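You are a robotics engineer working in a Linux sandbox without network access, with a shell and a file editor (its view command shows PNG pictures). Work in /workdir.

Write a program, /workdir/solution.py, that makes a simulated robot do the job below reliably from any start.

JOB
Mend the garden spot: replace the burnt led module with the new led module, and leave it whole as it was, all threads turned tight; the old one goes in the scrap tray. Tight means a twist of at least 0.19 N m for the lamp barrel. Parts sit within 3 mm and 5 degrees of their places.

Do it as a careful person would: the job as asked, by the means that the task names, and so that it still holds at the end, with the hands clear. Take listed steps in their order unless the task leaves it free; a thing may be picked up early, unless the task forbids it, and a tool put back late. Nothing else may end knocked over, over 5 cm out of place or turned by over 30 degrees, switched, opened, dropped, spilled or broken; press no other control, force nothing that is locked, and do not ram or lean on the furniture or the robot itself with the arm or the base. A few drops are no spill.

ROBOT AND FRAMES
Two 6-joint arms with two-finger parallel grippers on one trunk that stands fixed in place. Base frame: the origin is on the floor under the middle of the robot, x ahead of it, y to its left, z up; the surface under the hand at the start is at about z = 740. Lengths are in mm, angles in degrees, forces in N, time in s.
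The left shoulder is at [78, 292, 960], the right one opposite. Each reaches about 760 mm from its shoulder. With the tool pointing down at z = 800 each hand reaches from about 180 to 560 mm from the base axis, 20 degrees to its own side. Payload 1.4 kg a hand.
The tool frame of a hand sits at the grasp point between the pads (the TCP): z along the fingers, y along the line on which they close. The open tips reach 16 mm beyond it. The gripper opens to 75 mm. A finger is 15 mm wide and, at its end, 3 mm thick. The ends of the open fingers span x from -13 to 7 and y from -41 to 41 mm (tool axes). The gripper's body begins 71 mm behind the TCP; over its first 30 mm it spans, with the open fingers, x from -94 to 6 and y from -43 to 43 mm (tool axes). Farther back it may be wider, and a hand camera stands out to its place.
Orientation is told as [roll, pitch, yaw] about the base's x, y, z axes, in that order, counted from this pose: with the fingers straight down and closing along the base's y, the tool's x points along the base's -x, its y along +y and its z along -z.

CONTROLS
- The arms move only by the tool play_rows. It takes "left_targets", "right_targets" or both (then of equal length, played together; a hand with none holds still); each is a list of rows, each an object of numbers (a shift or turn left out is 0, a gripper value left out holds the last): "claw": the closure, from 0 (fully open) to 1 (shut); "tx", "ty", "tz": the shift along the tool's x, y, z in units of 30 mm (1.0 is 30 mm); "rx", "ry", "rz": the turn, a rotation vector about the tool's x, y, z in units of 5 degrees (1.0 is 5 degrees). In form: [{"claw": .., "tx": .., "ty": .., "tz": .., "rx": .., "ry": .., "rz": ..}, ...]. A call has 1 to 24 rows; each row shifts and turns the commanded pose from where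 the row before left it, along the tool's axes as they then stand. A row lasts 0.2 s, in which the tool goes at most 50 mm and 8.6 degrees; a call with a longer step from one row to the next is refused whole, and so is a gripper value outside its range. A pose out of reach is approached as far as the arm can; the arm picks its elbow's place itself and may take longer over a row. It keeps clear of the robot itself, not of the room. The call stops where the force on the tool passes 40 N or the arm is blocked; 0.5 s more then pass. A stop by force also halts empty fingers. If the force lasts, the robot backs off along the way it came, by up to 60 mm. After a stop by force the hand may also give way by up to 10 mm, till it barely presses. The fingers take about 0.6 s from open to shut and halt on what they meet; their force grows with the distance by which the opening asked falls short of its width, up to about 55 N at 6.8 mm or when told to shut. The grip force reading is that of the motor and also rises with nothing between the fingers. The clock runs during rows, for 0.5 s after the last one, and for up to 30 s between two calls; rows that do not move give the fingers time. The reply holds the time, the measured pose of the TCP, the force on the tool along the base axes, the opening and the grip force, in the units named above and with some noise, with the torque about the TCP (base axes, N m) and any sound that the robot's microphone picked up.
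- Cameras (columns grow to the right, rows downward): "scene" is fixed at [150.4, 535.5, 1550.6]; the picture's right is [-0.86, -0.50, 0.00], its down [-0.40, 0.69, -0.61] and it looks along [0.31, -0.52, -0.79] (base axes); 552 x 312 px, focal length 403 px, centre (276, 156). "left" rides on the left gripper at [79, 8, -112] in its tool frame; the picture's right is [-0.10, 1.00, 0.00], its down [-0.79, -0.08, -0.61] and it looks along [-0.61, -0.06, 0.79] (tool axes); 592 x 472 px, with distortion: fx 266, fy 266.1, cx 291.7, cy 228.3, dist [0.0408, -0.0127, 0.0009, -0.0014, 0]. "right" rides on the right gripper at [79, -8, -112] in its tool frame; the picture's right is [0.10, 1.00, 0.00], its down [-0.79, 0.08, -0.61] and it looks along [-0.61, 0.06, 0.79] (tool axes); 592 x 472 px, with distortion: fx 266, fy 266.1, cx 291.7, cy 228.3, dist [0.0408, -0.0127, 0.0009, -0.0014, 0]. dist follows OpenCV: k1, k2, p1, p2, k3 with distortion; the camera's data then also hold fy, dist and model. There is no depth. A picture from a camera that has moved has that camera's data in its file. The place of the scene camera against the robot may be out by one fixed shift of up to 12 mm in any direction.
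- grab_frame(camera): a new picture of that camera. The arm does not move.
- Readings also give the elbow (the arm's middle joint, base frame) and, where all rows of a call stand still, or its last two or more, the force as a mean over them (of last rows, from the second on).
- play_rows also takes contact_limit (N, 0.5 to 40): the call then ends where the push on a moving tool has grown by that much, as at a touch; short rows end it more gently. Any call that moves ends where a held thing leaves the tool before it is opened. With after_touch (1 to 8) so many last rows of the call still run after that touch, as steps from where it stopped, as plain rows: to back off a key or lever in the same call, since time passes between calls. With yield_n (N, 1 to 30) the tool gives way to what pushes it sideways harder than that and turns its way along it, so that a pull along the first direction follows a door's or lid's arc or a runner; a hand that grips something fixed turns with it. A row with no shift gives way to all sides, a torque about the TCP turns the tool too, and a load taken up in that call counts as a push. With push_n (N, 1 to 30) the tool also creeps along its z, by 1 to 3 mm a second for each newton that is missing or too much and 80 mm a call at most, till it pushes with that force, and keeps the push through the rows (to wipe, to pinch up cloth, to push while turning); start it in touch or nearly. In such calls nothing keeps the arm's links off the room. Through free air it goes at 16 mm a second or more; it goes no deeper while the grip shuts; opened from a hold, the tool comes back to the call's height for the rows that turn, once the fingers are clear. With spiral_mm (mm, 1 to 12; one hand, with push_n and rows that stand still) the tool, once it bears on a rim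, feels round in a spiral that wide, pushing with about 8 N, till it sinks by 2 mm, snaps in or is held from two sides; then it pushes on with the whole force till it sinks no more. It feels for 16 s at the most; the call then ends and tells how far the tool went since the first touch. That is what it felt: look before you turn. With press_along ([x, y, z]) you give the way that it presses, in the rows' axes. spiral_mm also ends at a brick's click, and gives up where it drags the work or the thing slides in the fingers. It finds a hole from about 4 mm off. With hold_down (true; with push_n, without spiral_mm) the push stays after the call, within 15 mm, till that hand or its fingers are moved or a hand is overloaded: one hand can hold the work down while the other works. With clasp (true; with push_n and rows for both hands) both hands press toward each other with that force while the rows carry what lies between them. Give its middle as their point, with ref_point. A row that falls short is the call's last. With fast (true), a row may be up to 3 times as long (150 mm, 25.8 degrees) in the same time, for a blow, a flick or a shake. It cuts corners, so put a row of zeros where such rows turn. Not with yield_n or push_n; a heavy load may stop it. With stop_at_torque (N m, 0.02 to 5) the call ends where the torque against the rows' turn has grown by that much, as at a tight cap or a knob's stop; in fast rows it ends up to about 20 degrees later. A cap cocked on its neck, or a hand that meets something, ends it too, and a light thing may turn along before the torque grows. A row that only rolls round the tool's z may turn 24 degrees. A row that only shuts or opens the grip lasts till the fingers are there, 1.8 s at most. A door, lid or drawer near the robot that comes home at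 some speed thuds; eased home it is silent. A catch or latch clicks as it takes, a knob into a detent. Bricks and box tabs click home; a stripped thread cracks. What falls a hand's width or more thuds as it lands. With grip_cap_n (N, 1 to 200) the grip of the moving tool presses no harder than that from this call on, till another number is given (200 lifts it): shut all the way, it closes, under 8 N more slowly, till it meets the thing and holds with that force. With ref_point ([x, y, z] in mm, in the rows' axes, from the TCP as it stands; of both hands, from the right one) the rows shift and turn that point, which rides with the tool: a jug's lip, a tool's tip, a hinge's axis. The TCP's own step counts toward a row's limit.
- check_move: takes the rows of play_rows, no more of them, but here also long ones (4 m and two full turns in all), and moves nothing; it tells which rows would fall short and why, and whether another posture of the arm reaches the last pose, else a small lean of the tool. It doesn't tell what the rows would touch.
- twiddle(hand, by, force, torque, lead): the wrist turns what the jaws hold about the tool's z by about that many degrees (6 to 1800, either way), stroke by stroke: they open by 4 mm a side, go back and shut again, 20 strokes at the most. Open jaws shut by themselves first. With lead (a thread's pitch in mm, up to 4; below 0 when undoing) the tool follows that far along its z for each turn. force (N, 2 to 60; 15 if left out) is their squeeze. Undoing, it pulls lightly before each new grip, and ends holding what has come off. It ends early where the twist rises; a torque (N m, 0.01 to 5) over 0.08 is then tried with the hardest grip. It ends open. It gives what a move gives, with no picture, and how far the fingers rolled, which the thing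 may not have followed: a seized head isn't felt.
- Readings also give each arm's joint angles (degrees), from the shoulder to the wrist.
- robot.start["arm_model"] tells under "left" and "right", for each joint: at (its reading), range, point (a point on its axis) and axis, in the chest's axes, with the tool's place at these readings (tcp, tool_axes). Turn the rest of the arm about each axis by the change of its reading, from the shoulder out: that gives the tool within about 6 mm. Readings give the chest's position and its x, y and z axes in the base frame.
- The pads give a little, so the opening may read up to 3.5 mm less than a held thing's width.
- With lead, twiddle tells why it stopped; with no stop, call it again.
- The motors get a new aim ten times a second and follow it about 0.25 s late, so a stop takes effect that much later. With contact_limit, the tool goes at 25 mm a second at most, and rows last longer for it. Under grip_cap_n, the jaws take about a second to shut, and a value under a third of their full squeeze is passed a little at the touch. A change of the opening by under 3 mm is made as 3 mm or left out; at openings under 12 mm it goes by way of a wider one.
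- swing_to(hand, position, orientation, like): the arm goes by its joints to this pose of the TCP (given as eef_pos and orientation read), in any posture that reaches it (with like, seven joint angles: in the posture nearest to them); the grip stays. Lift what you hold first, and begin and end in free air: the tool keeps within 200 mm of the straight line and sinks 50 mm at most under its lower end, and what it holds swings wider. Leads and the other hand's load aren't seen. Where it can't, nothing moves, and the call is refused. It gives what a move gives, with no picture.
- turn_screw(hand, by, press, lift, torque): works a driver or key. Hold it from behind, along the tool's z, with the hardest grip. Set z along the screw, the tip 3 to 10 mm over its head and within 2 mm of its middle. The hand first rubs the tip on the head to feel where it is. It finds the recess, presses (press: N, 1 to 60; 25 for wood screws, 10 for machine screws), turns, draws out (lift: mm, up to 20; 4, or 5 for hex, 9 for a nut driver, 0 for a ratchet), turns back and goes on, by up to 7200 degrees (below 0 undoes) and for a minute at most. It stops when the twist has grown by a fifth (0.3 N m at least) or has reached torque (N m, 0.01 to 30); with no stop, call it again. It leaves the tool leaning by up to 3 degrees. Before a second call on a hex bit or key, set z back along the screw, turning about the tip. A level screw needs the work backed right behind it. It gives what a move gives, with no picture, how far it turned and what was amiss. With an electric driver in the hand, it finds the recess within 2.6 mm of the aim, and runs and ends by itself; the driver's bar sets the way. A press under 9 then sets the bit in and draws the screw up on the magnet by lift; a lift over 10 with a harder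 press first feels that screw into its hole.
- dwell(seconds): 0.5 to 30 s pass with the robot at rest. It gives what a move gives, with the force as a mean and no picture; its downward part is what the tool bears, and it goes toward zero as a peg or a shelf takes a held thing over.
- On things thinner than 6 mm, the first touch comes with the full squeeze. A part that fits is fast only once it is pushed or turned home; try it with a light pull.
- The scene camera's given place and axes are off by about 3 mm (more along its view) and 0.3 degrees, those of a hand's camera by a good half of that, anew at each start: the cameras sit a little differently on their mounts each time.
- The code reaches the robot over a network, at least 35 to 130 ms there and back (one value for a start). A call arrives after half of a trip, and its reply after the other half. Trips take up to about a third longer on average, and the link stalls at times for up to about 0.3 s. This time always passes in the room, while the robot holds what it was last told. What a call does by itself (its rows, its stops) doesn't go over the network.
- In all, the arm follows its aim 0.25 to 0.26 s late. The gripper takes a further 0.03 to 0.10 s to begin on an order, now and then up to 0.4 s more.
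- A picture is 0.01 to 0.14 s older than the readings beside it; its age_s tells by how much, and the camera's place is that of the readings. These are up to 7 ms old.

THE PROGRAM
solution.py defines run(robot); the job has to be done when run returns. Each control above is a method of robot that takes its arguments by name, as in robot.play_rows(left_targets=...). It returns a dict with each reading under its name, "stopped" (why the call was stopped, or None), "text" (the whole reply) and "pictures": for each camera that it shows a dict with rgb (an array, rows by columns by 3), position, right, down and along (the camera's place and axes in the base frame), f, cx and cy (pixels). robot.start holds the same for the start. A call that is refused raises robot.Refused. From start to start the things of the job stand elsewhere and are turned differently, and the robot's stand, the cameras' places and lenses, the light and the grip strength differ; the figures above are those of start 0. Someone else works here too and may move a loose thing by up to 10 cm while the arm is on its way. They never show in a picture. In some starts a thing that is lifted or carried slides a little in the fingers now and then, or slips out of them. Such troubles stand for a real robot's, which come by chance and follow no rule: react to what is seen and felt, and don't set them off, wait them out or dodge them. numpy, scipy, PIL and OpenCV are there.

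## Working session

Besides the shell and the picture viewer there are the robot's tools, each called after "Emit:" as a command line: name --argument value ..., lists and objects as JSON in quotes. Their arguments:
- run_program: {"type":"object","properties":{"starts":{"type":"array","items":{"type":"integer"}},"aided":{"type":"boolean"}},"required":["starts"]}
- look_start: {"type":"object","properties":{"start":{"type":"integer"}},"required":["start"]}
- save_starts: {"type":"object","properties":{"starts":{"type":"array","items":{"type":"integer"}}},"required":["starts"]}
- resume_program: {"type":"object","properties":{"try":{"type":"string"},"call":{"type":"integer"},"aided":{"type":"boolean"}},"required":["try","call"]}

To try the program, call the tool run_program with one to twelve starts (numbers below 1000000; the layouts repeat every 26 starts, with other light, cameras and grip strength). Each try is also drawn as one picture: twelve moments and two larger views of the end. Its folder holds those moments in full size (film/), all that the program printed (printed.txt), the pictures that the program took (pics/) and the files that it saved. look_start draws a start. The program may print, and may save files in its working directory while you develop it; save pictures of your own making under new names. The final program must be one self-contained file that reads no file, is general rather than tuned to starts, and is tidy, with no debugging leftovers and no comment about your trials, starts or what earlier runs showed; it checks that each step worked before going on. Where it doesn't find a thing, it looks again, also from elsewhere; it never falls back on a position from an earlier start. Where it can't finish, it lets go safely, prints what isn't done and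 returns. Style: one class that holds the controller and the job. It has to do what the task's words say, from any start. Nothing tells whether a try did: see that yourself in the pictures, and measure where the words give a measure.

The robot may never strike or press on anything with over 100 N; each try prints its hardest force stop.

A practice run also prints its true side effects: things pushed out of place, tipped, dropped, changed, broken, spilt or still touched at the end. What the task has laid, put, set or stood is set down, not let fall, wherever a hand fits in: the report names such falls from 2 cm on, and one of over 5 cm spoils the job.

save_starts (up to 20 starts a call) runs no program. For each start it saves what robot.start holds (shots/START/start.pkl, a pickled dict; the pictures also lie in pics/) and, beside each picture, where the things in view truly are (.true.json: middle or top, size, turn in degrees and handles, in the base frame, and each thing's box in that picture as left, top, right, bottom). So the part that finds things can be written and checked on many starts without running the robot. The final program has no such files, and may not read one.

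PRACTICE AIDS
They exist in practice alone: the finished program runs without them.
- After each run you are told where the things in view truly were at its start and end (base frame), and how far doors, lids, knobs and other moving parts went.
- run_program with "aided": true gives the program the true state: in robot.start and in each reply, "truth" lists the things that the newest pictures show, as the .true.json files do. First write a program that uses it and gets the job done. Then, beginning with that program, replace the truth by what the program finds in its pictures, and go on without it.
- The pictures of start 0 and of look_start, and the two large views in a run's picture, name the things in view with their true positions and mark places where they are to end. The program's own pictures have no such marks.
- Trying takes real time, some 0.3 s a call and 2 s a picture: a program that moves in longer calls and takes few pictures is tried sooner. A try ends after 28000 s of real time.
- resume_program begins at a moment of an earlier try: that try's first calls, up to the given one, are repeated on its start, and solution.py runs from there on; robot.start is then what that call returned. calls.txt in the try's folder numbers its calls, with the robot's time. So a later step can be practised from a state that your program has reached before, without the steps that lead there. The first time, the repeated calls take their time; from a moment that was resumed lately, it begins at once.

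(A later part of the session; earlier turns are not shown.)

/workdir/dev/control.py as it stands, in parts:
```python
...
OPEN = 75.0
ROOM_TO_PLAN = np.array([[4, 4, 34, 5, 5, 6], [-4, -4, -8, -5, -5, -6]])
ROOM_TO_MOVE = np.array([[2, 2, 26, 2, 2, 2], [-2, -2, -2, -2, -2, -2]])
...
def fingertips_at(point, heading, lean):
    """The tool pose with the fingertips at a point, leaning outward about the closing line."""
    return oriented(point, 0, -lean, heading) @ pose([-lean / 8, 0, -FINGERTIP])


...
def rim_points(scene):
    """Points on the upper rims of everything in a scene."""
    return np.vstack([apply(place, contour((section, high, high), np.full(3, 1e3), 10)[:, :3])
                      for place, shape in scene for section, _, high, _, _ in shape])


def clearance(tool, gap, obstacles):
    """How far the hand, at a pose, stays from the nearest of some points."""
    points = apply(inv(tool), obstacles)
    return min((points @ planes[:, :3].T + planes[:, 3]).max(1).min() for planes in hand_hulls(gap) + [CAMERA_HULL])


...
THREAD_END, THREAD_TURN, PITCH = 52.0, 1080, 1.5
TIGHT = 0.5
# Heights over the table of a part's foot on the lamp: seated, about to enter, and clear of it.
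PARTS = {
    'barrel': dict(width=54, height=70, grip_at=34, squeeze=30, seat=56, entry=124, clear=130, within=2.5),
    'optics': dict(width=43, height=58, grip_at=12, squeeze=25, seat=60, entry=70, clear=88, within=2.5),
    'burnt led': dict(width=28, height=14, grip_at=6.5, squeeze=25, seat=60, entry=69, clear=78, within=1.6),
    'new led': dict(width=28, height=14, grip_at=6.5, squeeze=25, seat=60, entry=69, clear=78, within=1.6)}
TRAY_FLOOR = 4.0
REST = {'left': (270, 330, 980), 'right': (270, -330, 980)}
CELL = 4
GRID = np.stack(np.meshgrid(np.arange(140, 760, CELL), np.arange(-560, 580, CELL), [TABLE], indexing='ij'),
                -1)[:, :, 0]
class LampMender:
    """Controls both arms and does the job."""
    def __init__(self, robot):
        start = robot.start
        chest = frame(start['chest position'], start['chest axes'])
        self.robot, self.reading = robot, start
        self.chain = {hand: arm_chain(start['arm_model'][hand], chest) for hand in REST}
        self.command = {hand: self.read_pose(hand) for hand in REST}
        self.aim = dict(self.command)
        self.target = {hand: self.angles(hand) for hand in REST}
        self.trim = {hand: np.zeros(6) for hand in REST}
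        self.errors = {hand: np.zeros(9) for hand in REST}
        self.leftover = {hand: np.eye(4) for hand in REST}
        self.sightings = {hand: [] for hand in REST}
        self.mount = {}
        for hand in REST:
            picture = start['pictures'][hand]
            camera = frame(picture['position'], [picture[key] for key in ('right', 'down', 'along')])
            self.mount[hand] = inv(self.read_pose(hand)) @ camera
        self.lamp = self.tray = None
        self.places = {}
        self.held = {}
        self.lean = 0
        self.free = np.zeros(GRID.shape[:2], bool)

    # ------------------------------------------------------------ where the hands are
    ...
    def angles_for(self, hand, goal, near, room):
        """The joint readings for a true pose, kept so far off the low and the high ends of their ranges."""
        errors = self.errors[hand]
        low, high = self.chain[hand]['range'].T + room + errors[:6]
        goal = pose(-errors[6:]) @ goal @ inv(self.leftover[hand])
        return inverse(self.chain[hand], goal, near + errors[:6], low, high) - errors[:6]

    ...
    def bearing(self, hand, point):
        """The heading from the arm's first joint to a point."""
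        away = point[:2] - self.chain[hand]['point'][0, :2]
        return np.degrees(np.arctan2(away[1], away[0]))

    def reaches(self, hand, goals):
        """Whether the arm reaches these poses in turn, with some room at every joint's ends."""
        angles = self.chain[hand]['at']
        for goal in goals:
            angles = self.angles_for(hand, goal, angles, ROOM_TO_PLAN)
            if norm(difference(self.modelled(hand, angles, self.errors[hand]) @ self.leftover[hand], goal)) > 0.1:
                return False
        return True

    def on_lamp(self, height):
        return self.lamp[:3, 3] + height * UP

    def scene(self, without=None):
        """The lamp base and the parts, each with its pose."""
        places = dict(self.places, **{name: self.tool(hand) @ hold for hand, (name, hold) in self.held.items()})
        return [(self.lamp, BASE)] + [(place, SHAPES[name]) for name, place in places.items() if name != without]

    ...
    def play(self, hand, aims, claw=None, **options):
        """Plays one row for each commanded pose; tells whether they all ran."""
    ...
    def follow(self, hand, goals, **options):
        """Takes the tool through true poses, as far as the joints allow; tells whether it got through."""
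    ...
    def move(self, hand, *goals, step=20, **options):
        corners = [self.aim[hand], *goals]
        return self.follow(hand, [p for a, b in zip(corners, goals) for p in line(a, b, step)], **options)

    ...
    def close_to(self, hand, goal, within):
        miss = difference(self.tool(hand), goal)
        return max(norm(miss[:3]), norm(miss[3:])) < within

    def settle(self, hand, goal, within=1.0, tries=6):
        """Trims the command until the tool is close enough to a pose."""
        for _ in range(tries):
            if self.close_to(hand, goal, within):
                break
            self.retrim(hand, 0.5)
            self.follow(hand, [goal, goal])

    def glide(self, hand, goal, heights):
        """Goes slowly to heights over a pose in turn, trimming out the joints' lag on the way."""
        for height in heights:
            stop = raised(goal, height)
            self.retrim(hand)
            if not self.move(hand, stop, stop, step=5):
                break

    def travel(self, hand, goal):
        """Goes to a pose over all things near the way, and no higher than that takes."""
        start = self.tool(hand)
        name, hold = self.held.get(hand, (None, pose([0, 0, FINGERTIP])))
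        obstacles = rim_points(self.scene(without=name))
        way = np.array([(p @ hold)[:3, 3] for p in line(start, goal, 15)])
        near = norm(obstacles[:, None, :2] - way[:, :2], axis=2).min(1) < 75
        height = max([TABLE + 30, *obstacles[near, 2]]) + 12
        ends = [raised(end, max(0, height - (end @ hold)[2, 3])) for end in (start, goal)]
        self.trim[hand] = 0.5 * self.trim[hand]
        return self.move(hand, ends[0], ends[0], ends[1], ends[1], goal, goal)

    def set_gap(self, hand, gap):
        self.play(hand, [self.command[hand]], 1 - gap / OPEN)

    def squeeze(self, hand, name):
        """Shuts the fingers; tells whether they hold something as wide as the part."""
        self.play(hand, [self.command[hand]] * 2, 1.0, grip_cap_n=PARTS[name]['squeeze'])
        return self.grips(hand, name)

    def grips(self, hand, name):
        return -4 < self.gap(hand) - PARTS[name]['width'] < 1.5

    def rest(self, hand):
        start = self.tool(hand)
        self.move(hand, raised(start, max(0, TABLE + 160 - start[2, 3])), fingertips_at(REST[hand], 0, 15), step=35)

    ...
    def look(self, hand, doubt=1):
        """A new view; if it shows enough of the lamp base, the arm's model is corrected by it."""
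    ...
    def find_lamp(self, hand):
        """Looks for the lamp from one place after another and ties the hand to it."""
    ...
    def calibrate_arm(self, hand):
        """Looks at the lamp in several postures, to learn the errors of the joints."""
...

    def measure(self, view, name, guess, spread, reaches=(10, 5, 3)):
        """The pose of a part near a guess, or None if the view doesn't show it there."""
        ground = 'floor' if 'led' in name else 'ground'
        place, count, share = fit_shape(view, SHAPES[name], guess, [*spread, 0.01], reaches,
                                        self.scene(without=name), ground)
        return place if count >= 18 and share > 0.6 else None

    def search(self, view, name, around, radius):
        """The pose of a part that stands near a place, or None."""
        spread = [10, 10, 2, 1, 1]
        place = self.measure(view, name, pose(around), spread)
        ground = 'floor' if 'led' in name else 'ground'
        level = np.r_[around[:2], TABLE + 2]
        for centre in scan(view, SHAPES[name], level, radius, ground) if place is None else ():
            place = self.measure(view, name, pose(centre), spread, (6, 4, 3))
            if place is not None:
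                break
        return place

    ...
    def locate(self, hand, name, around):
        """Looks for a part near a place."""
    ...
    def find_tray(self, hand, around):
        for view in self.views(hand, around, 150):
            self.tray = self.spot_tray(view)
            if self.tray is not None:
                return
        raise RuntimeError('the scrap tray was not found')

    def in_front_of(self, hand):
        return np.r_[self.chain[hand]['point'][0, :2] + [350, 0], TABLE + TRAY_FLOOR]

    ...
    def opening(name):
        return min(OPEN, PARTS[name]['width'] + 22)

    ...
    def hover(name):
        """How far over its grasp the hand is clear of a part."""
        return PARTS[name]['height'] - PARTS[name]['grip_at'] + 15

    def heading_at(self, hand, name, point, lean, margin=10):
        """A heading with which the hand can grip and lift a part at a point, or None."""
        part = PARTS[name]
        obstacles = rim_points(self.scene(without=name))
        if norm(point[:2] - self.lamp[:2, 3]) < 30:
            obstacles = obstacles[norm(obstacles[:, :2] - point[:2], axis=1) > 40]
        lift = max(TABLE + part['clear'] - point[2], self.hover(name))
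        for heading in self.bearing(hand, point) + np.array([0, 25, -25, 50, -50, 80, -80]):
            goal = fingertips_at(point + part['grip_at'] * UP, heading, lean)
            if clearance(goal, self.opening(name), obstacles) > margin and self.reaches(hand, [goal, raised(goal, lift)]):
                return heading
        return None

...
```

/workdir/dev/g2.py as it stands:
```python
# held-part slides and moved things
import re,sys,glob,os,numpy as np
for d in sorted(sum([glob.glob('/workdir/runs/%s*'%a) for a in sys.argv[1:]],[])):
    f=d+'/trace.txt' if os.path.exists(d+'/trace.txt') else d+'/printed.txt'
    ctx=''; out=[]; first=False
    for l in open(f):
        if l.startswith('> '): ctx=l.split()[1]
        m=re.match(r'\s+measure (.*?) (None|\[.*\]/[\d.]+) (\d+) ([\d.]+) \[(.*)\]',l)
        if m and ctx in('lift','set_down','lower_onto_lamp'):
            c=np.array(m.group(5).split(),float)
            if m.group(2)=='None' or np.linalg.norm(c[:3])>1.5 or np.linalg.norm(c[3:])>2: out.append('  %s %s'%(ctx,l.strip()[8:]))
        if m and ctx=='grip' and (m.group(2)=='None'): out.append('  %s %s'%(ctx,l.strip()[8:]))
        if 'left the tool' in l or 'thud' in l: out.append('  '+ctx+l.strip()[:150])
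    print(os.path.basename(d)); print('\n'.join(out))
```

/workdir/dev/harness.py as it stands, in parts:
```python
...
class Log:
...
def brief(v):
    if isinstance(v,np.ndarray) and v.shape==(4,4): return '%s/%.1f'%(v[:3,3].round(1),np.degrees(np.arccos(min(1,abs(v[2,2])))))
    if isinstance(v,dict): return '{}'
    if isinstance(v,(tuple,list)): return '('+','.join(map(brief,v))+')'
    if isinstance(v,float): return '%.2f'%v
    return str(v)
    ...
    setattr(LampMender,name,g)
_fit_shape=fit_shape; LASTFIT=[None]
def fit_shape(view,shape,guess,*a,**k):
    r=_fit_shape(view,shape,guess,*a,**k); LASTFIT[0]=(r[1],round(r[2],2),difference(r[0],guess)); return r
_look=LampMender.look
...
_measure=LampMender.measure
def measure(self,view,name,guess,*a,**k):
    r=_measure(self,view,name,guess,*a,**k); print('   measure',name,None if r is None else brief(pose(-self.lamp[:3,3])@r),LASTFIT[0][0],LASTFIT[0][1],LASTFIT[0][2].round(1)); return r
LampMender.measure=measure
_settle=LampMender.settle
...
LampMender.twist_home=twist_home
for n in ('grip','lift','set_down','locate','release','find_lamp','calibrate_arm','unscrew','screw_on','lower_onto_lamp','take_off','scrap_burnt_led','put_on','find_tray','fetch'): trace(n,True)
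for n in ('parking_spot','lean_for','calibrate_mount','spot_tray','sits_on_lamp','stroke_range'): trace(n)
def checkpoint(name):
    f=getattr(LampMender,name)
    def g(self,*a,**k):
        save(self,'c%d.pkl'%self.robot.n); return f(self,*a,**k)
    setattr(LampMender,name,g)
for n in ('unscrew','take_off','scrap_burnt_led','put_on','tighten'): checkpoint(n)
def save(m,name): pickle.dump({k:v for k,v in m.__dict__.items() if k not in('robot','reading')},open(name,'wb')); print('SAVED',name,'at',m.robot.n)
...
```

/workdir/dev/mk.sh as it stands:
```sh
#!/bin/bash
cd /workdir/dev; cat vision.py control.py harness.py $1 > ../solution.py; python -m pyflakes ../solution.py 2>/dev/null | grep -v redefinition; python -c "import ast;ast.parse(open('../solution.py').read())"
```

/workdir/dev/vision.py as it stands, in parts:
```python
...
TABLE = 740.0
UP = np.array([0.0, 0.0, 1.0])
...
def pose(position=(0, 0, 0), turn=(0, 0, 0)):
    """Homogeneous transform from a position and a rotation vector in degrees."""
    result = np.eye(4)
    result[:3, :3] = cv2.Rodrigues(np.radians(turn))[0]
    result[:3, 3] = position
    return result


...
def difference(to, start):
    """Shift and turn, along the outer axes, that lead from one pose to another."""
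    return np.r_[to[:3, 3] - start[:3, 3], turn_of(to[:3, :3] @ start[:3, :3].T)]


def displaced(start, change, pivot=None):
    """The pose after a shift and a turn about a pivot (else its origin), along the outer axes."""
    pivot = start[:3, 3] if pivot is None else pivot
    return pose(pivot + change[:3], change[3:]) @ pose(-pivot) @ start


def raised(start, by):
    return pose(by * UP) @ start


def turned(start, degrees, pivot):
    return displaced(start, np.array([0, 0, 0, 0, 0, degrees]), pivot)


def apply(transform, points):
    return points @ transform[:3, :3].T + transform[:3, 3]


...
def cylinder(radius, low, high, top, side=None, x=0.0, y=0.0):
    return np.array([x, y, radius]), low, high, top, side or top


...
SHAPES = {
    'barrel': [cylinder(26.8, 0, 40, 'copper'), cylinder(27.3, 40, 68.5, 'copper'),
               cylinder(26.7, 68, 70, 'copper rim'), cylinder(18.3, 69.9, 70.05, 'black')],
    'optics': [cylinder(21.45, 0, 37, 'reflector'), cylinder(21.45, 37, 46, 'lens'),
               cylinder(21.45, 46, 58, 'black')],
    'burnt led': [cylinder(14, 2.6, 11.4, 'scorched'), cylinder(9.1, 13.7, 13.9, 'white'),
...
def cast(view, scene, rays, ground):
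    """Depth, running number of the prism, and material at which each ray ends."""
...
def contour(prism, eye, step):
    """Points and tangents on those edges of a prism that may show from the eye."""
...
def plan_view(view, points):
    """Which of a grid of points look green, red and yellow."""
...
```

```bash
cd /workdir/dev; cp control.py control_v2.py; python - <<'EOF'
s=open('control.py').read()
def rep(a,b):
    global s
    assert s.count(a)==1,(s.count(a),a)
    s=s.replace(a,b)
rep('''# Heights over the table of a part's foot on the lamp: seated, about to enter, and clear of it.
PARTS = {
    'barrel': dict(width=54, height=70, grip_at=34, squeeze=30, seat=56, entry=124, clear=130, within=2.5),
    'optics': dict(width=43, height=58, grip_at=12, squeeze=25, seat=60, entry=70, clear=88, within=2.5),
    'burnt led': dict(width=28, height=14, grip_at=6.5, squeeze=25, seat=60, entry=69, clear=78, within=1.6),
    'new led': dict(width=28, height=14, grip_at=6.5, squeeze=25, seat=60, entry=69, clear=78, within=1.6)}
TRAY_FLOOR = 4.0
''','''TWIST_SQUEEZE = 30
# seat and mouth: how high over the table a part's foot is when it sits on the lamp and when it enters.
PARTS = {
    'barrel': dict(width=54, height=70, grip_at=34, squeeze=50, seat=56, mouth=118, within=2.5),
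    'optics': dict(width=43, height=58, grip_at=12, squeeze=30, seat=60, mouth=63.5, within=2.5),
    'burnt led': dict(width=28, height=14, grip_at=8.5, squeeze=25, seat=60, mouth=63.5, within=1.8),
    'new led': dict(width=28, height=14, grip_at=8.5, squeeze=25, seat=60, mouth=63.5, within=1.8)}
CLEAR = 20
TRAY_FLOOR = 4.0
''')
rep('''        self.lean = 0
''','''        self.lean = 0
        self.screwed = THREAD_TURN
''')
rep('''    def reaches(self, hand, goals):
        """Whether the arm reaches these poses in turn, with some room at every joint's ends."""
        angles = self.chain[hand]['at']
        for goal in goals:
            angles = self.angles_for(hand, goal, angles, ROOM_TO_PLAN)
''','''    def reaches(self, hand, goals, room=ROOM_TO_PLAN):
        """Whether the arm reaches these poses in turn, with some room at every joint's ends."""
        angles = self.chain[hand]['at']
        for goal in goals:
            angles = self.angles_for(hand, goal, angles, room)
''')
rep('''ROOM_TO_PLAN =''','''ROOM_TO_SPARE = np.array([[4, 4, 55, 5, 5, 6], [-4, -4, -8, -5, -5, -6]])
ROOM_TO_PLAN =''')
rep('''        height = max([TABLE + 30, *obstacles[near, 2]]) + 12
''','''        height = max([TABLE + PARTS['barrel']['height'], *obstacles[near, 2]]) + 12
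''')
rep('''    def squeeze(self, hand, name):
        """Shuts the fingers; tells whether they hold something as wide as the part."""
        self.play(hand, [self.command[hand]] * 2, 1.0, grip_cap_n=PARTS[name]['squeeze'])
        return self.grips(hand, name)
''','''    def squeeze(self, hand, name, force):
        self.play(hand, [self.command[hand]] * 2, 1.0, grip_cap_n=force)
        if not self.grips(hand, name):
            self.set_gap(hand, self.opening(name))
            raise RuntimeError(f'the fingers missed the {name}')
''')
s=s[:s.index("    def heading_at(self")]+'''    def heading_at(self, hand, name, point, lean, margin=10, room=ROOM_TO_PLAN):
        """A heading with which the hand can grip and lift a part at a point, or None."""
        part = PARTS[name]
        obstacles = rim_points(self.scene(without=name))
        if norm(point[:2] - self.lamp[:2, 3]) < 30:
            obstacles = obstacles[norm(obstacles[:, :2] - point[:2], axis=1) > 40]
        lift = max(TABLE + part['mouth'] + CLEAR - point[2], self.hover(name))
        for heading in self.bearing(hand, point) + np.array([0, 25, -25, 50, -50, 80, -80]):
            goal = fingertips_at(point + part['grip_at'] * UP, heading, lean)
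            if (clearance(goal, self.opening(name), obstacles) > margin
                    and self.reaches(hand, [goal, raised(goal, lift)], room)):
                return heading
        return None

    def lean_for(self, hand, name, *points):
        """A lean with which the hand can handle a part at each point, if possible with a well bent elbow."""
        for room, most in [(ROOM_TO_SPARE, 25), (ROOM_TO_PLAN, 40)]:
            for lean in range(0, most + 1, 5):
                if all(self.heading_at(hand, name, point, lean, room=room) is not None for point in points):
                    return lean
        raise RuntimeError(f'the {name} is out of reach')

    def over_lamp(self, place):
        return norm(place[:2, 3] - self.lamp[:2, 3]) < 6

    def grip(self, hand, name, destination):
        """Grips a part where it stands, in a way that also serves at its destination."""
        part = PARTS[name]
        mounted = self.over_lamp(self.places[name])
        if mounted:
            self.places[name] = raised(self.lamp, part['seat'])
        point = self.places[name][:3, 3]
        self.lean = self.lean_for(hand, name, point, destination)
        goal = fingertips_at(point + part['grip_at'] * UP, self.heading_at(hand, name, point, self.lean), self.lean)
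        self.set_gap(hand, self.opening(name))
        self.travel(hand, raised(goal, self.hover(name)))
        for heights in ([16, 11], [7, 3, 0], None, None):
            view = self.look(hand)
            place = self.places[name] if mounted else self.measure(view, name, [self.places[name]], (5, 1.5, 1))
            if place is None:
                raise RuntimeError(f'the {name} is no longer where it was')
            self.places[name] = place
            aim = pose(place[:3, 3] - point) @ goal
            if heights:
                self.glide(hand, aim, heights)
            elif self.close_to(hand, aim, part['within']):
                break
            else:
                self.settle(hand, aim, 0.8 * part['within'])
        self.squeeze(hand, name, part['squeeze'])
        hold = inv(self.tool(hand)) @ self.places.pop(name)
        hold[1, 3] = 0
        self.held[hand] = name, hold

    def held_place(self, hand):
        return self.tool(hand) @ self.held[hand][1]

    def check_hold(self, hand):
        """Makes sure that the part is still in the fingers; if not, it is taken to lie below them."""
        name, _ = self.held[hand]
        if not self.grips(hand, name):
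            self.places[name] = pose([*self.held_place(hand)[:2, 3], TABLE])
            del self.held[hand]
            self.set_gap(hand, self.opening(name))
            raise RuntimeError(f'the {name} slipped out of the fingers')

    def see_held(self, hand):
        """Measures anew how the held part sits in the fingers; gives the view."""
        view = self.look(hand)
        self.check_hold(hand)
        name, hold = self.held[hand]
        tool = self.tool(hand)
        place = self.measure(view, name, [tool @ hold], (3, 2, 1.5))
        if place is None:
            shifted = [raised(tool @ pose(turn=[0, tilt, 0]) @ hold, -slide)
                       for slide in (0, 6) for tilt in range(-16, 17, 8)]
            place = self.measure(view, name, shifted, (3, 3, 3))
        if place is not None:
            self.held[hand] = name, inv(tool) @ place
        return view

    def carrying(self, hand, point, heading):
        """The tool pose, at a heading, that holds the part upright with its foot at a point."""
        place = self.held_place(hand)
        foot = place[:3, 3]
        tool = displaced(self.tool(hand), np.r_[0, 0, 0, np.degrees(np.cross(place[:3, 2], UP))], foot)
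        closing = tool[:3, 1]
        return pose(point - foot) @ turned(tool, heading - np.degrees(np.arctan2(-closing[0], closing[1])), foot)

    def lift(self, hand):
        """Draws the held part straight up, and off the lamp if it is on it."""
        name, _ = self.held[hand]
        place, start = self.held_place(hand), self.tool(hand)
        rise = TABLE + PARTS[name]['mouth'] + CLEAR - place[2, 3] if self.over_lamp(place) else 22
        self.move(hand, raised(start, 14), raised(start, 14), step=3)
        self.check_hold(hand)
        if name == 'barrel' and self.over_lamp(place) and self.tool(hand)[2, 3] < start[2, 3] + 4:
            self.move(hand, start)
            self.release(hand)
            self.screwed = 240
            raise RuntimeError('the barrel is still on its thread')
        self.glide(hand, start, np.linspace(14, rise, int((rise - 14) / 25) + 2)[1:])
        self.see_held(hand)

    def fetch(self, hand, name, destination):
        """Finds a part, grips it and lifts it."""
        if not self.over_lamp(self.places[name]):
            self.locate(hand, name, self.places[name][:3, 3])
        elif name == 'barrel' and self.screwed:
            self.unscrew(hand)
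        self.grip(hand, name, destination)
        self.lift(hand)

    def release(self, hand):
        """Opens the fingers and draws them up, clear of the part."""
        name, _ = self.held[hand]
        self.places[name] = self.held_place(hand)
        del self.held[hand]
        start = self.tool(hand)
        self.set_gap(hand, self.opening(name))
        self.move(hand, raised(start, self.hover(name) + 10), step=10)

    def parking_spot(self, hand, name):
        """A free place on the table near the lamp at which the hand can put a part down."""
        room = cv2.distanceTransform(self.free.astype(np.uint8), cv2.DIST_L2, 5) * CELL
        spots = GRID[::3, ::3][room[::3, ::3] > PARTS[name]['width'] / 2 + 22]
        for other, place in self.places.items():
            if other != name:
                spots = spots[norm(spots[:, :2] - place[:2, 3], axis=1) > 110]
        for spot in spots[np.argsort(norm(spots - self.on_lamp(0) - [-40, 40, 0], axis=1))]:
            if self.heading_at(hand, name, spot, self.lean, margin=22) is not None:
                return spot
        raise RuntimeError(f'there is no room to put the {name}')

    def bring(self, hand, point, height):
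        """Holds the part upright at a height over a point; gives the hand's heading."""
        name, _ = self.held[hand]
        heading = self.heading_at(hand, name, point, self.lean)
        if heading is None:
            raise RuntimeError(f'the {name} cannot be brought to its place')
        self.travel(hand, self.carrying(hand, point + height * UP, heading))
        return heading

    def sink(self, hand, point, heading, beyond):
        """Lowers the held part's foot to a point, pressing lightly at most; tells whether it got there."""
        for extra in beyond:
            self.move(hand, self.carrying(hand, point - extra * UP, heading), step=3, contact_limit=8)
            self.see_held(hand)
            if self.held_place(hand)[2, 3] < point[2] + 2.2:
                return True
        return False

    def surrounded_by(self, view, colour, point, radius):
        """Whether the ground that the view shows round a point has a colour."""
        disc = np.vstack([contour(cylinder(r, 0, 0, None), 1e3 * np.ones(3), 4)[:, :3] for r in (radius / 2, radius)])
        rays = point + disc - view['camera'][:3, 3]
        shown = cast(view, self.scene(), rays, 'ground')[0] > 1
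        return shown.sum() < 10 or plan_view(view, (point + disc)[None])[colour][0, shown].mean() > 0.7

    def set_down(self, hand, point, colour):
        """Stands the held part at a point; tells whether the ground there had the expected colour."""
        name, _ = self.held[hand]
        heading = self.bring(hand, point, 36)
        if not self.surrounded_by(self.see_held(hand), colour, point, PARTS[name]['width'] / 2 + 12):
            return False
        self.glide(hand, self.carrying(hand, point, heading), [20, 10])
        self.sink(hand, point, heading, [5])
        self.release(hand)
        return True

    def park(self, hand):
        name, _ = self.held[hand]
        for _ in range(4):
            spot = self.parking_spot(hand, name)
            if self.set_down(hand, spot, 'green'):
                return
            self.free[norm(GRID - spot, axis=2) < 20] = False
        raise RuntimeError(f'there is no room to put the {name}')

    def line_up(self, hand, point, heading):
        """Comes down from clear of a point to just over it; tells whether the held part is centred there."""
        self.move(hand, self.carrying(hand, point + CLEAR * UP, heading), step=6)
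        self.glide(hand, self.carrying(hand, point, heading), [15, 12])
        self.see_held(hand)
        self.glide(hand, self.carrying(hand, point, heading), [9, 6.5, 4])
        return norm(self.held_place(hand)[:2, 3] - point[:2]) < 1.1

    def feel_in(self, hand):
        """Presses the held part down and feels round for the way in."""
        down = (self.command[hand][:3, :3].T @ -UP).round(4).tolist()
        self.play(hand, [self.command[hand]] * 2, push_n=8, spiral_mm=4, press_along=down)
        self.play(hand, [self.command[hand]] * 5, yield_n=1)

    def enter(self, hand, mouth, depth):
        """Lowers the held part by a depth into or over a mouth, starting anew where it meets the rim."""
        heading = self.bring(hand, mouth, CLEAR)
        self.see_held(hand)
        for _ in range(5):
            any(self.line_up(hand, mouth, heading) for _ in range(3))
            if self.sink(hand, mouth - depth * UP, heading, [3, 5]):
                return heading
        raise RuntimeError(f'the {self.held[hand][0]} does not go into its place')

    def lower_barrel(self, hand):
        """Slips the held barrel over the optics and down onto its thread."""
        seat = self.on_lamp(PARTS['barrel']['seat'])
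        heading = self.enter(hand, apply(self.places['optics'], PARTS['optics']['height'] * UP), 4)
        self.glide(hand, self.carrying(hand, seat, heading), [40, 25])
        self.see_held(hand)
        self.glide(hand, self.carrying(hand, seat, heading), [16, 9])
        if not self.sink(hand, seat, heading, [3, 6]):
            self.feel_in(hand)

    def confirm_seat(self, hand, name, height):
        """Makes sure by a new look that the part is centred and upright on the lamp at a height."""
        seated = raised(self.lamp, height)
        place = self.measure(self.look(hand), name, [seated, self.places[name]], (3, 3, 4))
        if place is not None:
            self.places[name] = place
            miss = place[:3, 3] - seated[:3, 3]
            if norm(miss[:2]) < 2.4 and abs(miss[2]) < 2.2 and place[2, 2] > np.cos(np.radians(4)):
                return
        raise RuntimeError(f'the {name} does not sit in its place')

    # ------------------------------------------------------------ the thread

    def stroke_range(self, hand):
        """A grip on the mounted barrel from which the hand can swing both ways, and how far."""
        centre = self.on_lamp(THREAD_END + PARTS['barrel']['grip_at'])
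        for lean in range(0, 41, 5):
            middle = fingertips_at(centre, self.bearing(hand, centre), lean)
            for half in (80, 60, 45):
                if self.reaches(hand, [turned(middle, angle, centre) for angle in (0, -half, 0, half)]):
                    return middle, half
        raise RuntimeError('the barrel is out of reach')

    def swing(self, hand, middle, angle, **options):
        """Turns the hand about the lamp's axis to an angle from the middle of its strokes."""
        now = difference(self.aim[hand], middle)[5]
        angles = np.linspace(now, angle, int(abs(angle - now) / 6.8) + 2)[1:]
        return self.follow(hand, [turned(middle, a, self.on_lamp(0)) for a in angles], **options)

    def regrip_barrel(self, hand, middle, angle):
        """Takes the barrel anew at an angle, as high as it stands on its thread; gives the new middle."""
        middle = raised(middle, max(0, THREAD_TURN - self.screwed) * PITCH / 360)
        self.set_gap(hand, OPEN)
        self.swing(hand, middle, angle)
        self.settle(hand, turned(middle, angle, self.on_lamp(0)), 1.5, 3)
        self.squeeze(hand, 'barrel', TWIST_SQUEEZE)
        return middle

    def approach_barrel(self, hand, middle):
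        self.set_gap(hand, OPEN)
        self.travel(hand, raised(middle, self.hover('barrel') + 4))
        self.look(hand)
        self.glide(hand, middle, [15, 2])
        self.look(hand)

    def leave_barrel(self, hand, middle):
        self.set_gap(hand, OPEN)
        self.swing(hand, middle, 0)
        self.move(hand, raised(middle, self.hover('barrel') + 10), step=10)

    def unscrew(self, hand):
        """Turns the barrel back, stroke by stroke, until it is off its thread."""
        middle, half = self.stroke_range(hand)
        self.approach_barrel(hand, middle)
        strokes = int(np.ceil((self.screwed + 60) / (2 * half)))
        stroke = (self.screwed + 60) / strokes
        for _ in range(strokes):
            self.swing(hand, self.regrip_barrel(hand, middle, -stroke / 2), stroke / 2)
            self.screwed = max(0, self.screwed - stroke)
        self.leave_barrel(hand, middle)

    def twist_home(self, hand, middle):
        """Turns the barrel on in small steps; tells whether the twist rose to that of a tight one."""
        middle = self.regrip_barrel(hand, middle, 25)
        for angle in range(23, -25, -2):
            self.follow(hand, [turned(middle, angle, self.on_lamp(0))] * 2)
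            if self.reading[hand + '_torque'][2] > TIGHT:
                return True
        return False

    def screw_on(self, hand):
        """Runs the barrel down its thread and tightens it."""
        middle, half = self.stroke_range(hand)
        self.approach_barrel(hand, middle)
        tight = False
        for _ in range((THREAD_TURN + 700) // (2 * half)):
            stopped = not self.swing(hand, self.regrip_barrel(hand, middle, half), -half, stop_at_torque=0.25)
            self.screwed = min(THREAD_TURN, self.screwed + half - difference(self.tool(hand), middle)[5])
            tight = stopped and self.twist_home(hand, middle)
            if tight:
                break
        self.leave_barrel(hand, middle)
        if not tight:
            raise RuntimeError('the barrel does not get tight')

    # ------------------------------------------------------------ the steps

    def survey(self):
        for hand in REST:
            self.rest(hand)
        self.find_lamp('right')
        self.calibrate_arm('right')
        self.find_tray('right', self.in_front_of('right'))
        self.rest('right')
        self.find_lamp('left')
        self.calibrate_arm('left')
        self.locate('left', 'new led', self.in_front_of('left'))

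    def take_off(self, name):
        self.fetch('left', name, self.on_lamp(PARTS[name]['seat']))
        self.park('left')

    def scrap_burnt_led(self):
        self.rest('left')
        self.fetch('right', 'burnt led', self.tray)
        for _ in range(3):
            self.find_tray('right', self.tray)
            if self.set_down('right', self.tray, 'red'):
                break
        else:
            raise RuntimeError('the scrap tray is not where it was seen')
        self.find_tray('right', self.tray)
        self.locate('right', 'burnt led', self.places['burnt led'][:3, 3])
        if norm(self.places['burnt led'][:2, 3] - self.tray[:2]) > 45:
            raise RuntimeError('the burnt led is not in the scrap tray')
        self.rest('right')

    def put_in(self, name):
        part = PARTS[name]
        self.fetch('left', name, self.on_lamp(part['seat']))
        self.enter('left', self.on_lamp(part['mouth']), part['mouth'] - part['seat'])
        self.release('left')
        self.confirm_seat('left', name, part['seat'])

    def close_lamp(self):
        self.fetch('left', 'barrel', self.on_lamp(PARTS['barrel']['seat']))
        self.lower_barrel('left')
        self.release('left')
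        self.confirm_seat('left', 'barrel', PARTS['barrel']['seat'])
        self.screw_on('left')
        self.confirm_seat('left', 'barrel', THREAD_END)

    def let_go(self):
        """Puts down what the hands hold and takes them up, clear of the work."""
        for hand in REST:
            if hand in self.held:
                if self.over_lamp(self.held_place(hand)):
                    self.lift(hand)
                self.park(hand)
            start = self.tool(hand)
            self.move(hand, raised(start, max(0, TABLE + 160 - start[2, 3])))

    def attempt(self, step, *names):
        """Does a step, and begins it anew if one of its checks fails."""
        for tries_left in range(4, -1, -1):
            try:
                return step(*names)
            except RuntimeError as trouble:
                print(trouble)
                if not tries_left:
                    raise
            self.let_go()

    def mend(self):
        self.attempt(self.survey)
        self.attempt(self.take_off, 'barrel')
        self.attempt(self.take_off, 'optics')
        self.attempt(self.scrap_burnt_led)
        self.attempt(self.put_in, 'new led')
        self.attempt(self.put_in, 'optics')
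        self.attempt(self.close_lamp)
        self.rest('left')
'''
rep('''    def measure(self, view, name, guess, spread, reaches=(10, 5, 3)):
        """The pose of a part near a guess, or None if the view doesn't show it there."""
        ground = 'floor' if 'led' in name else 'ground'
        place, count, share = fit_shape(view, SHAPES[name], guess, [*spread, 0.01], reaches,
                                        self.scene(without=name), ground)
        return place if count >= 18 and share > 0.6 else None
''','''    def measure(self, view, name, guesses, doubt, reaches=(10, 5, 3)):
        """The pose of a part near one of some guesses, or None if the view doesn't show it there.

        The doubt tells how far off the guesses may be: sideways, in height and in tilt.
        """
        spread = np.r_[np.repeat(doubt, [2, 1, 2]), 0.01]
        ground = 'floor' if 'led' in name else 'ground'
        fits = [fit_shape(view, SHAPES[name], guess, spread, reaches, self.scene(without=name), ground)
                for guess in guesses]
        place, count, share = max(fits, key=lambda found: found[1] * found[2] ** 2)
        return place if count >= 18 and share > 0.6 else None
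''')
rep('''        spread = [10, 10, 2, 1, 1]
        place = self.measure(view, name, pose(around), spread)
''','''        place = self.measure(view, name, [pose(around)], (10, 2, 1))
''')
rep('''self.measure(view, name, pose(centre), spread, (6, 4, 3))''','''self.measure(view, name, [pose(centre)], (10, 2, 1), (6, 4, 3))''')
open('control.py','w').write(s)

s=open('harness.py').read()
rep("""def measure(self,view,name,guess,*a,**k):
    r=_measure(self,view,name,guess,*a,**k); print('   measure',name,None if r is None else brief(pose(-self.lamp[:3,3])@r),LASTFIT[0][0],LASTFIT[0][1],LASTFIT[0][2].round(1)); return r""",
"""def measure(self,view,name,guess,*a,**k):
    del FITS[:]; r=_measure(self,view,name,guess,*a,**k); b=max(FITS,key=lambda f:f[1]*f[2]**2)
    print('   measure',name,None if r is None else brief(pose(-self.lamp[:3,3])@r),b[1],round(b[2],2),difference(b[0],guess[0]).round(1)); return r""")
rep("LASTFIT=[None]","LASTFIT=[None]; FITS=[]")
rep("r=_fit_shape(view,shape,guess,*a,**k);","r=_fit_shape(view,shape,guess,*a,**k); FITS.append(r);")
rep("'lower_onto_lamp','take_off','scrap_burnt_led','put_on','find_tray','fetch')","'enter','lower_barrel','take_off','scrap_burnt_led','put_in','close_lamp','find_tray','let_go')")
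rep("'sits_on_lamp','stroke_range')","'stroke_range','line_up','sink','surrounded_by')")
rep("for n in ('unscrew','take_off','scrap_burnt_led','put_on','tighten'): checkpoint(n)","for n in ('take_off','scrap_burnt_led','put_in','close_lamp','screw_on'): checkpoint(n)")
open('harness.py','w').write(s)
EOF
cat > full.py <<'EOF'
def run(robot):
    import traceback
    out=sys.stdout; sys.stdout=open('trace.txt','w')
    robot=Log(robot); m=LampMender(robot); end='?'
    try: m.mend(); end='DONE'
    except Exception as e: traceback.print_exc(file=sys.stdout); end='FAILED %s'%e
    sys.stdout.close(); sys.stdout=out
    T=open('trace.txt').read().split('\n')
    c=lambda a,b='': sum(a in l and l.endswith(b) for l in T)
    print(end,robot.n,'| feel',c('FEEL'),'lineup-',c('line_up','False'),'sink-',c('sink','False'),'ground-',c('surrounded','False'),'none',c('measure','') and c(' None '),[l for l in T if l.startswith('the')])
EOF
sed -i "s/ctx in('lift','set_down','lower_onto_lamp')/ctx in('lift','set_down','lower_onto_lamp','enter','lower_barrel')/" g2.py
./mk.sh full.py
```

```text
(no output)
```

Emit:
run_program --starts '[3,5,8,10,13,14,15,16]' --aided true

```text
start 3: the program ran to its end; ended at 646 s after 426 calls; force stops 0; side effects: spot barrel is still touched; picture: runs/028_start3/film.png
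truly, at the start (base frame, mm): led module middle [443.0, 356.0, 751.0], turned -121.0 degrees; honeycomb louvre middle [410.0, 93.0, 852.0], turned -90.0 degrees; lamp barrel middle [410.0, 93.0, 827.0], turned -90.0 degrees; scrap tray top [380.0, -137.0, 744.0], turned -79.0 degrees; scrap tray middle [380.0, -137.0, 754.0], turned -79.0 degrees; spares tray middle [443.0, 356.0, 747.0], turned -121.0 degrees; leaflet middle [655.0, 68.0, 873.0], turned -93.0 degrees
truly, at the end (base frame, mm): beam reflector middle [410.0, 92.0, 819.0], turned -94.0 degrees; daylight lens middle [410.0, 92.0, 842.0], turned -92.0 degrees; honeycomb louvre middle [410.0, 92.0, 852.0], turned -91.0 degrees; lamp barrel middle [309.0, 151.0, 796.0], turned -23.0 degrees; burnt led module middle [383.0, -136.0, 751.0], turned -111.0 degrees; scrap tray top [380.0, -137.0, 744.0], turned -79.0 degrees; spares tray middle [443.0, 356.0, 747.0], turned -121.0 degrees; scrap tray middle [380.0, -137.0, 754.0], turned -79.0 degrees; leaflet middle [655.0, 68.0, 873.0], turned -93.0 degrees
FAILED the barrel cannot be brought to its place 426 | feel 0 lineup- 0 sink- 0 ground- 0 none 7 ['the barrel cannot be brought to its place', 'the barrel cannot be brought to its place', 'the barrel cannot be brought to its place', 'the barrel cannot be brought to its place', 'the barrel cannot be brought to its place']

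start 5: the program ran to its end; ended at 645 s after 393 calls; force stops 0; side effects: none; picture: runs/028_start5/film.png
truly, at the start (base frame, mm): led module middle [386.0, 300.0, 751.0], turned -59.0 degrees; daylight lens middle [360.0, 93.0, 842.0], turned -90.0 degrees; honeycomb louvre middle [360.0, 93.0, 852.0], turned -90.0 degrees; lamp barrel middle [360.0, 93.0, 827.0], turned -90.0 degrees; scrap tray top [297.0, -177.0, 744.0], turned -56.0 degrees; scrap tray middle [297.0, -177.0, 754.0], turned -56.0 degrees; spares tray middle [386.0, 300.0, 747.0], turned -59.0 degrees; leaflet middle [608.0, 76.0, 873.0], turned -88.0 degrees
truly, at the end (base frame, mm): daylight lens middle [361.0, 92.0, 842.0], turned -91.0 degrees; honeycomb louvre middle [361.0, 92.0, 852.0], turned -91.0 degrees; lamp barrel middle [360.0, 93.0, 827.0], turned -143.0 degrees; burnt led module middle [299.0, -178.0, 751.0], turned -116.0 degrees; scrap tray top [298.0, -177.0, 744.0], turned -56.0 degrees; spares tray middle [386.0, 300.0, 747.0], turned -59.0 degrees; scrap tray middle [298.0, -177.0, 754.0], turned -56.0 degrees
DONE 393 | feel 0 lineup- 0 sink- 0 ground- 0 none 1 []

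start 8: the program ran to its end; ended at 635 s after 407 calls; force stops 0; side effects: none; picture: runs/028_start8/film.png
truly, at the start (base frame, mm): led module middle [443.0, 366.0, 751.0], turned -108.0 degrees; daylight lens middle [410.0, 93.0, 842.0], turned -90.0 degrees; honeycomb louvre middle [410.0, 93.0, 852.0], turned -90.0 degrees; lamp barrel middle [410.0, 93.0, 827.0], turned -90.0 degrees; scrap tray top [400.0, -115.0, 744.0], turned -86.0 degrees; scrap tray middle [400.0, -115.0, 754.0], turned -86.0 degrees; spares tray middle [443.0, 366.0, 747.0], turned -108.0 degrees; leaflet middle [652.0, 53.0, 873.0], turned -88.0 degrees
truly, at the end (base frame, mm): daylight lens middle [411.0, 93.0, 842.0], turned -88.0 degrees; honeycomb louvre middle [411.0, 93.0, 852.0], turned -88.0 degrees; lamp barrel middle [410.0, 93.0, 827.0], turned -180.0 degrees; burnt led module middle [400.0, -115.0, 751.0], turned -110.0 degrees; scrap tray top [400.0, -115.0, 744.0], turned -86.0 degrees; spares tray middle [443.0, 366.0, 747.0], turned -108.0 degrees; scrap tray middle [400.0, -115.0, 754.0], turned -86.0 degrees
DONE 407 | feel 0 lineup- 4 sink- 0 ground- 0 none 1 []

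start 10: the program ran to its end; ended at 629 s after 407 calls; force stops 0; side effects: none; picture: runs/028_start10/film.png
truly, at the start (base frame, mm): led module middle [394.0, 395.0, 751.0], turned -110.0 degrees; honeycomb louvre middle [410.0, 93.0, 852.0], turned -90.0 degrees; lamp barrel middle [410.0, 93.0, 827.0], turned -90.0 degrees; scrap tray top [436.0, -177.0, 744.0], turned -78.0 degrees; spares tray middle [394.0, 395.0, 747.0], turned -110.0 degrees; scrap tray middle [436.0, -177.0, 754.0], turned -78.0 degrees; leaflet middle [652.0, 123.0, 873.0], turned -90.0 degrees
truly, at the end (base frame, mm): daylight lens middle [410.0, 93.0, 842.0], turned -90.0 degrees; honeycomb louvre middle [410.0, 93.0, 852.0], turned -90.0 degrees; lamp barrel middle [410.0, 93.0, 827.0], turned -78.0 degrees; burnt led module middle [438.0, -179.0, 751.0], turned -123.0 degrees; scrap tray top [436.0, -177.0, 744.0], turned -78.0 degrees; spares tray middle [394.0, 395.0, 747.0], turned -110.0 degrees; scrap tray middle [436.0, -177.0, 754.0], turned -78.0 degrees
DONE 407 | feel 0 lineup- 0 sink- 0 ground- 0 none 1 ['the fingers missed the burnt led']

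start 13: the program ran to its end; ended at 627 s after 418 calls; force stops 0; side effects: none; picture: runs/028_start13/film.png
truly, at the start (base frame, mm): led module middle [421.0, 309.0, 751.0], turned -104.0 degrees; honeycomb louvre middle [460.0, 93.0, 852.0], turned -90.0 degrees; lamp barrel middle [460.0, 93.0, 827.0], turned -90.0 degrees; scrap tray top [474.0, -212.0, 744.0], turned -124.0 degrees; spares tray middle [421.0, 309.0, 747.0], turned -104.0 degrees; scrap tray middle [474.0, -212.0, 754.0], turned -124.0 degrees
truly, at the end (base frame, mm): daylight lens middle [460.0, 94.0, 842.0], turned -90.0 degrees; honeycomb louvre middle [460.0, 93.0, 852.0], turned -90.0 degrees; lamp barrel middle [460.0, 93.0, 827.0], turned -45.0 degrees; burnt led module middle [475.0, -212.0, 751.0], turned -123.0 degrees; scrap tray top [474.0, -212.0, 744.0], turned -124.0 degrees; spares tray middle [421.0, 309.0, 747.0], turned -104.0 degrees; scrap tray middle [474.0, -212.0, 754.0], turned -124.0 degrees
DONE 418 | feel 0 lineup- 3 sink- 0 ground- 0 none 1 []

start 14: the program ran to its end; ended at 613 s after 426 calls; force stops 0; side effects: spot barrel is still touched; picture: runs/028_start14/film.png
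truly, at the start (base frame, mm): led module middle [469.0, 263.0, 751.0], turned -67.0 degrees; daylight lens middle [360.0, -7.0, 842.0], turned -90.0 degrees; honeycomb louvre middle [360.0, -7.0, 852.0], turned -90.0 degrees; lamp barrel middle [360.0, -7.0, 827.0], turned -90.0 degrees; scrap tray top [310.0, -295.0, 744.0], turned -100.0 degrees; scrap tray middle [310.0, -295.0, 754.0], turned -100.0 degrees; leaflet middle [593.0, -108.0, 873.0], turned -90.0 degrees; spares tray middle [469.0, 263.0, 747.0], turned -67.0 degrees
truly, at the end (base frame, mm): beam reflector middle [361.0, -7.0, 819.0], turned -90.0 degrees; daylight lens middle [360.0, -7.0, 842.0], turned -90.0 degrees; honeycomb louvre middle [360.0, -7.0, 852.0], turned -90.0 degrees; lamp barrel middle [248.0, 34.0, 795.0], turned -133.0 degrees; burnt led module middle [314.0, -298.0, 751.0], turned -132.0 degrees; scrap tray top [310.0, -295.0, 744.0], turned -100.0 degrees; scrap tray middle [310.0, -295.0, 754.0], turned -100.0 degrees; spares tray middle [469.0, 263.0, 747.0], turned -67.0 degrees; leaflet middle [593.0, -108.0, 873.0], turned -90.0 degrees
FAILED the barrel cannot be brought to its place 426 | feel 0 lineup- 0 sink- 0 ground- 0 none 1 ['the barrel cannot be brought to its place', 'the barrel cannot be brought to its place', 'the barrel cannot be brought to its place', 'the barrel cannot be brought to its place', 'the barrel cannot be brought to its place']

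start 15: the program ran to its end; ended at 593 s after 372 calls; force stops 0; side effects: none; picture: runs/028_start15/film.png
truly, at the start (base frame, mm): led module middle [314.0, 244.0, 751.0], turned -113.0 degrees; daylight lens middle [360.0, -7.0, 842.0], turned -90.0 degrees; honeycomb louvre middle [360.0, -7.0, 852.0], turned -90.0 degrees; lamp barrel middle [360.0, -7.0, 827.0], turned -90.0 degrees; scrap tray top [481.0, -298.0, 744.0], turned -66.0 degrees; spares tray middle [314.0, 244.0, 747.0], turned -113.0 degrees; scrap tray middle [481.0, -298.0, 754.0], turned -66.0 degrees; leaflet middle [606.0, 57.0, 873.0], turned -90.0 degrees
truly, at the end (base frame, mm): daylight lens middle [360.0, -6.0, 842.0], turned -95.0 degrees; honeycomb louvre middle [360.0, -6.0, 852.0], turned -93.0 degrees; lamp barrel middle [360.0, -7.0, 827.0], turned 27.0 degrees; burnt led module middle [484.0, -300.0, 751.0], turned -135.0 degrees; scrap tray top [481.0, -298.0, 744.0], turned -66.0 degrees; spares tray middle [314.0, 244.0, 747.0], turned -113.0 degrees; scrap tray middle [481.0, -298.0, 754.0], turned -66.0 degrees
DONE 372 | feel 0 lineup- 0 sink- 0 ground- 0 none 1 []

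start 16: the program ran to its end; ended at 595 s after 375 calls; force stops 0; side effects: none; picture: runs/028_start16/film.png
truly, at the start (base frame, mm): led module middle [426.0, 296.0, 751.0], turned -113.0 degrees; honeycomb louvre middle [410.0, 93.0, 852.0], turned -90.0 degrees; lamp barrel middle [410.0, 93.0, 827.0], turned -90.0 degrees; scrap tray top [541.0, -205.0, 744.0], turned -124.0 degrees; spares tray middle [426.0, 296.0, 747.0], turned -113.0 degrees; leaflet middle [652.0, 113.0, 873.0], turned -90.0 degrees; scrap tray middle [541.0, -205.0, 754.0], turned -124.0 degrees
truly, at the end (base frame, mm): daylight lens middle [410.0, 93.0, 842.0], turned -91.0 degrees; honeycomb louvre middle [410.0, 94.0, 852.0], turned -91.0 degrees; lamp barrel middle [410.0, 93.0, 827.0], turned 29.0 degrees; burnt led module middle [545.0, -204.0, 751.0], turned -130.0 degrees; scrap tray top [541.0, -205.0, 744.0], turned -124.0 degrees; spares tray middle [426.0, 296.0, 747.0], turned -113.0 degrees; scrap tray middle [541.0, -205.0, 754.0], turned -124.0 degrees
DONE 375 | feel 0 lineup- 0 sink- 0 ground- 0 none 1 []
```

```bash
cd /workdir/dev; python g2.py 028 | cut -c1-130; grep -B12 -A3 "^the fingers missed" ../runs/028_start10/trace.txt | cut -c1-170;  grep -B6 -A1 "None" ../runs/028_start3/trace.txt | head -50| cut -c1-170
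```

```text
028_start10
  lift optics [ 0.5 -0.9 84.3]/1.1 157 0.9 [ 0.4 -0.3  2.9  1.2  0.6  0. ]
  grip#187 play_rows [] stopped in row 2 (right hand): the held thing left the tool; the commanded pose is now the
  lift burnt led [ 0.4 -0.3 81.6]/0.4 49 0.92 [ 1.1  1.2  1.9 -0.   0.2 -0. ]
028_start13

028_start14
  lift optics [ 0.3 -0.8 81.8]/0.8 142 0.94 [ 0.1 -0.2  2.3  0.4  0.6  0. ]
  lift burnt led [-1.1  0.5 81.7]/0.2 69 0.82 [-0.1 -0.2  1.6  0.2 -0.3 -0. ]
  lift new led [110.  271.1  26.5]/1.1 56 0.98 [ 1.5 -0.2  0.2  0.1 -0.3  0. ]
028_start15
  lift optics [ 1.1 -0.4 81.4]/0.8 141 0.92 [ 0.3 -0.3  1.6 -0.1  1.  -0. ]
  set_down optics [-112.5  -47.8   34.6]/1.0 156 0.94 [ 0.3 -0.3 -2.8 -0.8 -0.9 -0. ]
  enter barrel [ -4.3  -5.  142.9]/1.2 122 0.76 [-1.7 -1.2  0.1 -0.1 -0.1 -0. ]
028_start16

028_start3
  lift optics [ 1.2 -0.8 81.5]/0.6 151 0.92 [ 0.9 -0.6  1.4  0.5  0.9 -0. ]
  lift burnt led [ 0.4  2.2 83.8]/0.2 46 0.82 [ 0.8  0.9  1.5 -0.1 -0.  -0. ]
  lift new led [ 45.1 262.6  26.4]/1.1 53 0.95 [ 3.2  0.3  1.3  0.1 -0.3 -0. ]
028_start5
  lift burnt led [ 0.1  1.5 81.1]/0.7 66 0.9 [ 0.9  1.5  1.7  0.7 -0.6 -0. ]
028_start8
  lift optics [ 0.4 -1.3 80.7]/0.7 145 0.87 [ 0.2 -0.1  1.5  0.8  0.2  0. ]
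> release (left) t=260 #151
      truth louvre[296, 51, 792] t0 y-106| lens[296, 51, 782] t0 y-106| reflector[296, 51, 759] t0 y-106|
   set_down (left,[296.  40. 740.],green) -> True
SAVED c153.pkl at 153
> scrap_burnt_led () t=263 #153
> grip (right,burnt led,[ 436.12 -190.47  744.  ]) t=266 #154
   lean_for (right,burnt led,[408.71  86.14 800.  ],[ 436.12 -190.47  744.  ]) -> 25
   look #159 right 347 0.87  at [  2.1  -4.8 107.1]/26.0 surprise [ 0.4  0.4  1.9 -0.  -0.2  0.1] F [-2.0, -3.1, -0.5] gap 50.2
   glide [16 11] [-1.5 -1.9  0.8 -0.5  0.3 -0.3]
   look #163 right 361 0.88  at [-3.5 -4.7 96.1]/24.6 surprise [ 0.6  0.1 -0.   0.1 -0.2 -0.1] F [-0.1, -0.4, 0.5] gap 50.2
   glide [7 3 0] [ 0.2 -0.2 -0.  -0.1  0.   0.2]
   look #168 right 371 0.86  at [-2.9 -2.5 83.7]/24.9 surprise [-0.4  0.6 -0.6 -0.  -0.   0. ] F [-1.4, -0.6, 0.5] gap 50.2
the fingers missed the burnt led
> let_go () t=286 #170
SAVED c172.pkl at 172
> scrap_burnt_led () t=288 #172
   look #30 left 235 0.97  at [-80.1  47.6 208. ]/10.0 surprise [ 3.8 -1.2 -0.3 -0.6 -0.7 -0.9] F [-0.9, -0.8, 0.8] gap 74.9
   look #33 left 256 0.94  at [-42.2  22.  176. ]/1.2 surprise [-0.9 -2.4  0.4  0.5  0.   0.7] F [-2.5, 0.9, 0.0] gap 74.9
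   look #36 left 233 0.97  at [-43.   27.1 174.7]/0.7 surprise [ 2.1  2.1 -0.5  0.2  0.2 -0.7] F [0.5, -0.5, -0.9] gap 74.9
   look #39 left 262 0.96  at [-29.3  13.7 159.6]/19.3 surprise [ 0.4 -1.8  0.7 -0.7 -0.4  0.3] F [0.8, -0.5, 0.2] gap 74.9
> locate (left,new led,[410.06 299.99 744.  ]) t=58 #39
   look #42 left 182 0.92  at [-24.6 199.4 130.7]/0.3 surprise [ 1.2 -1.3  0.8 -0.1 -0.4  0.4] F [-0.2, 1.3, 0.7] gap 74.9
   measure new led None 5 0.11 [ 2.6  6.5  0.1 -0.   0.  -0. ]
   measure new led None 17 0.85 [-0.1  0.9  0.3 -0.  -0.  -0. ]
   measure new led None 5 0.2 [-0.7  0.4 -0.1  0.   0.  -0. ]
   measure new led None 12 0.29 [ 0.8 -1.3  0.  -0.  -0.   0. ]
   measure new led None 12 0.29 [ 0.8  3.4 -0.1  0.   0.   0. ]
   measure new led None 6 0.18 [-4.6 -1.8 -0.1  0.  -0.  -0. ]
   look #45 left 182 0.97 NOT LOCATED at [-24.  200.5 205.6]/0.3 surprise [ 0.1 -0.   0.1  0.   0.   0. ] F [0.5, -0.8, -0.7] gap 74.9
   measure new led None 3 0.08 [-4. -2. -0.  0. -0. -0.]
   measure new led [ 43.3 263.4   2.1]/0.0 34 0.92 [ 1.3  0.8  0.1  0.  -0.  -0. ]
```

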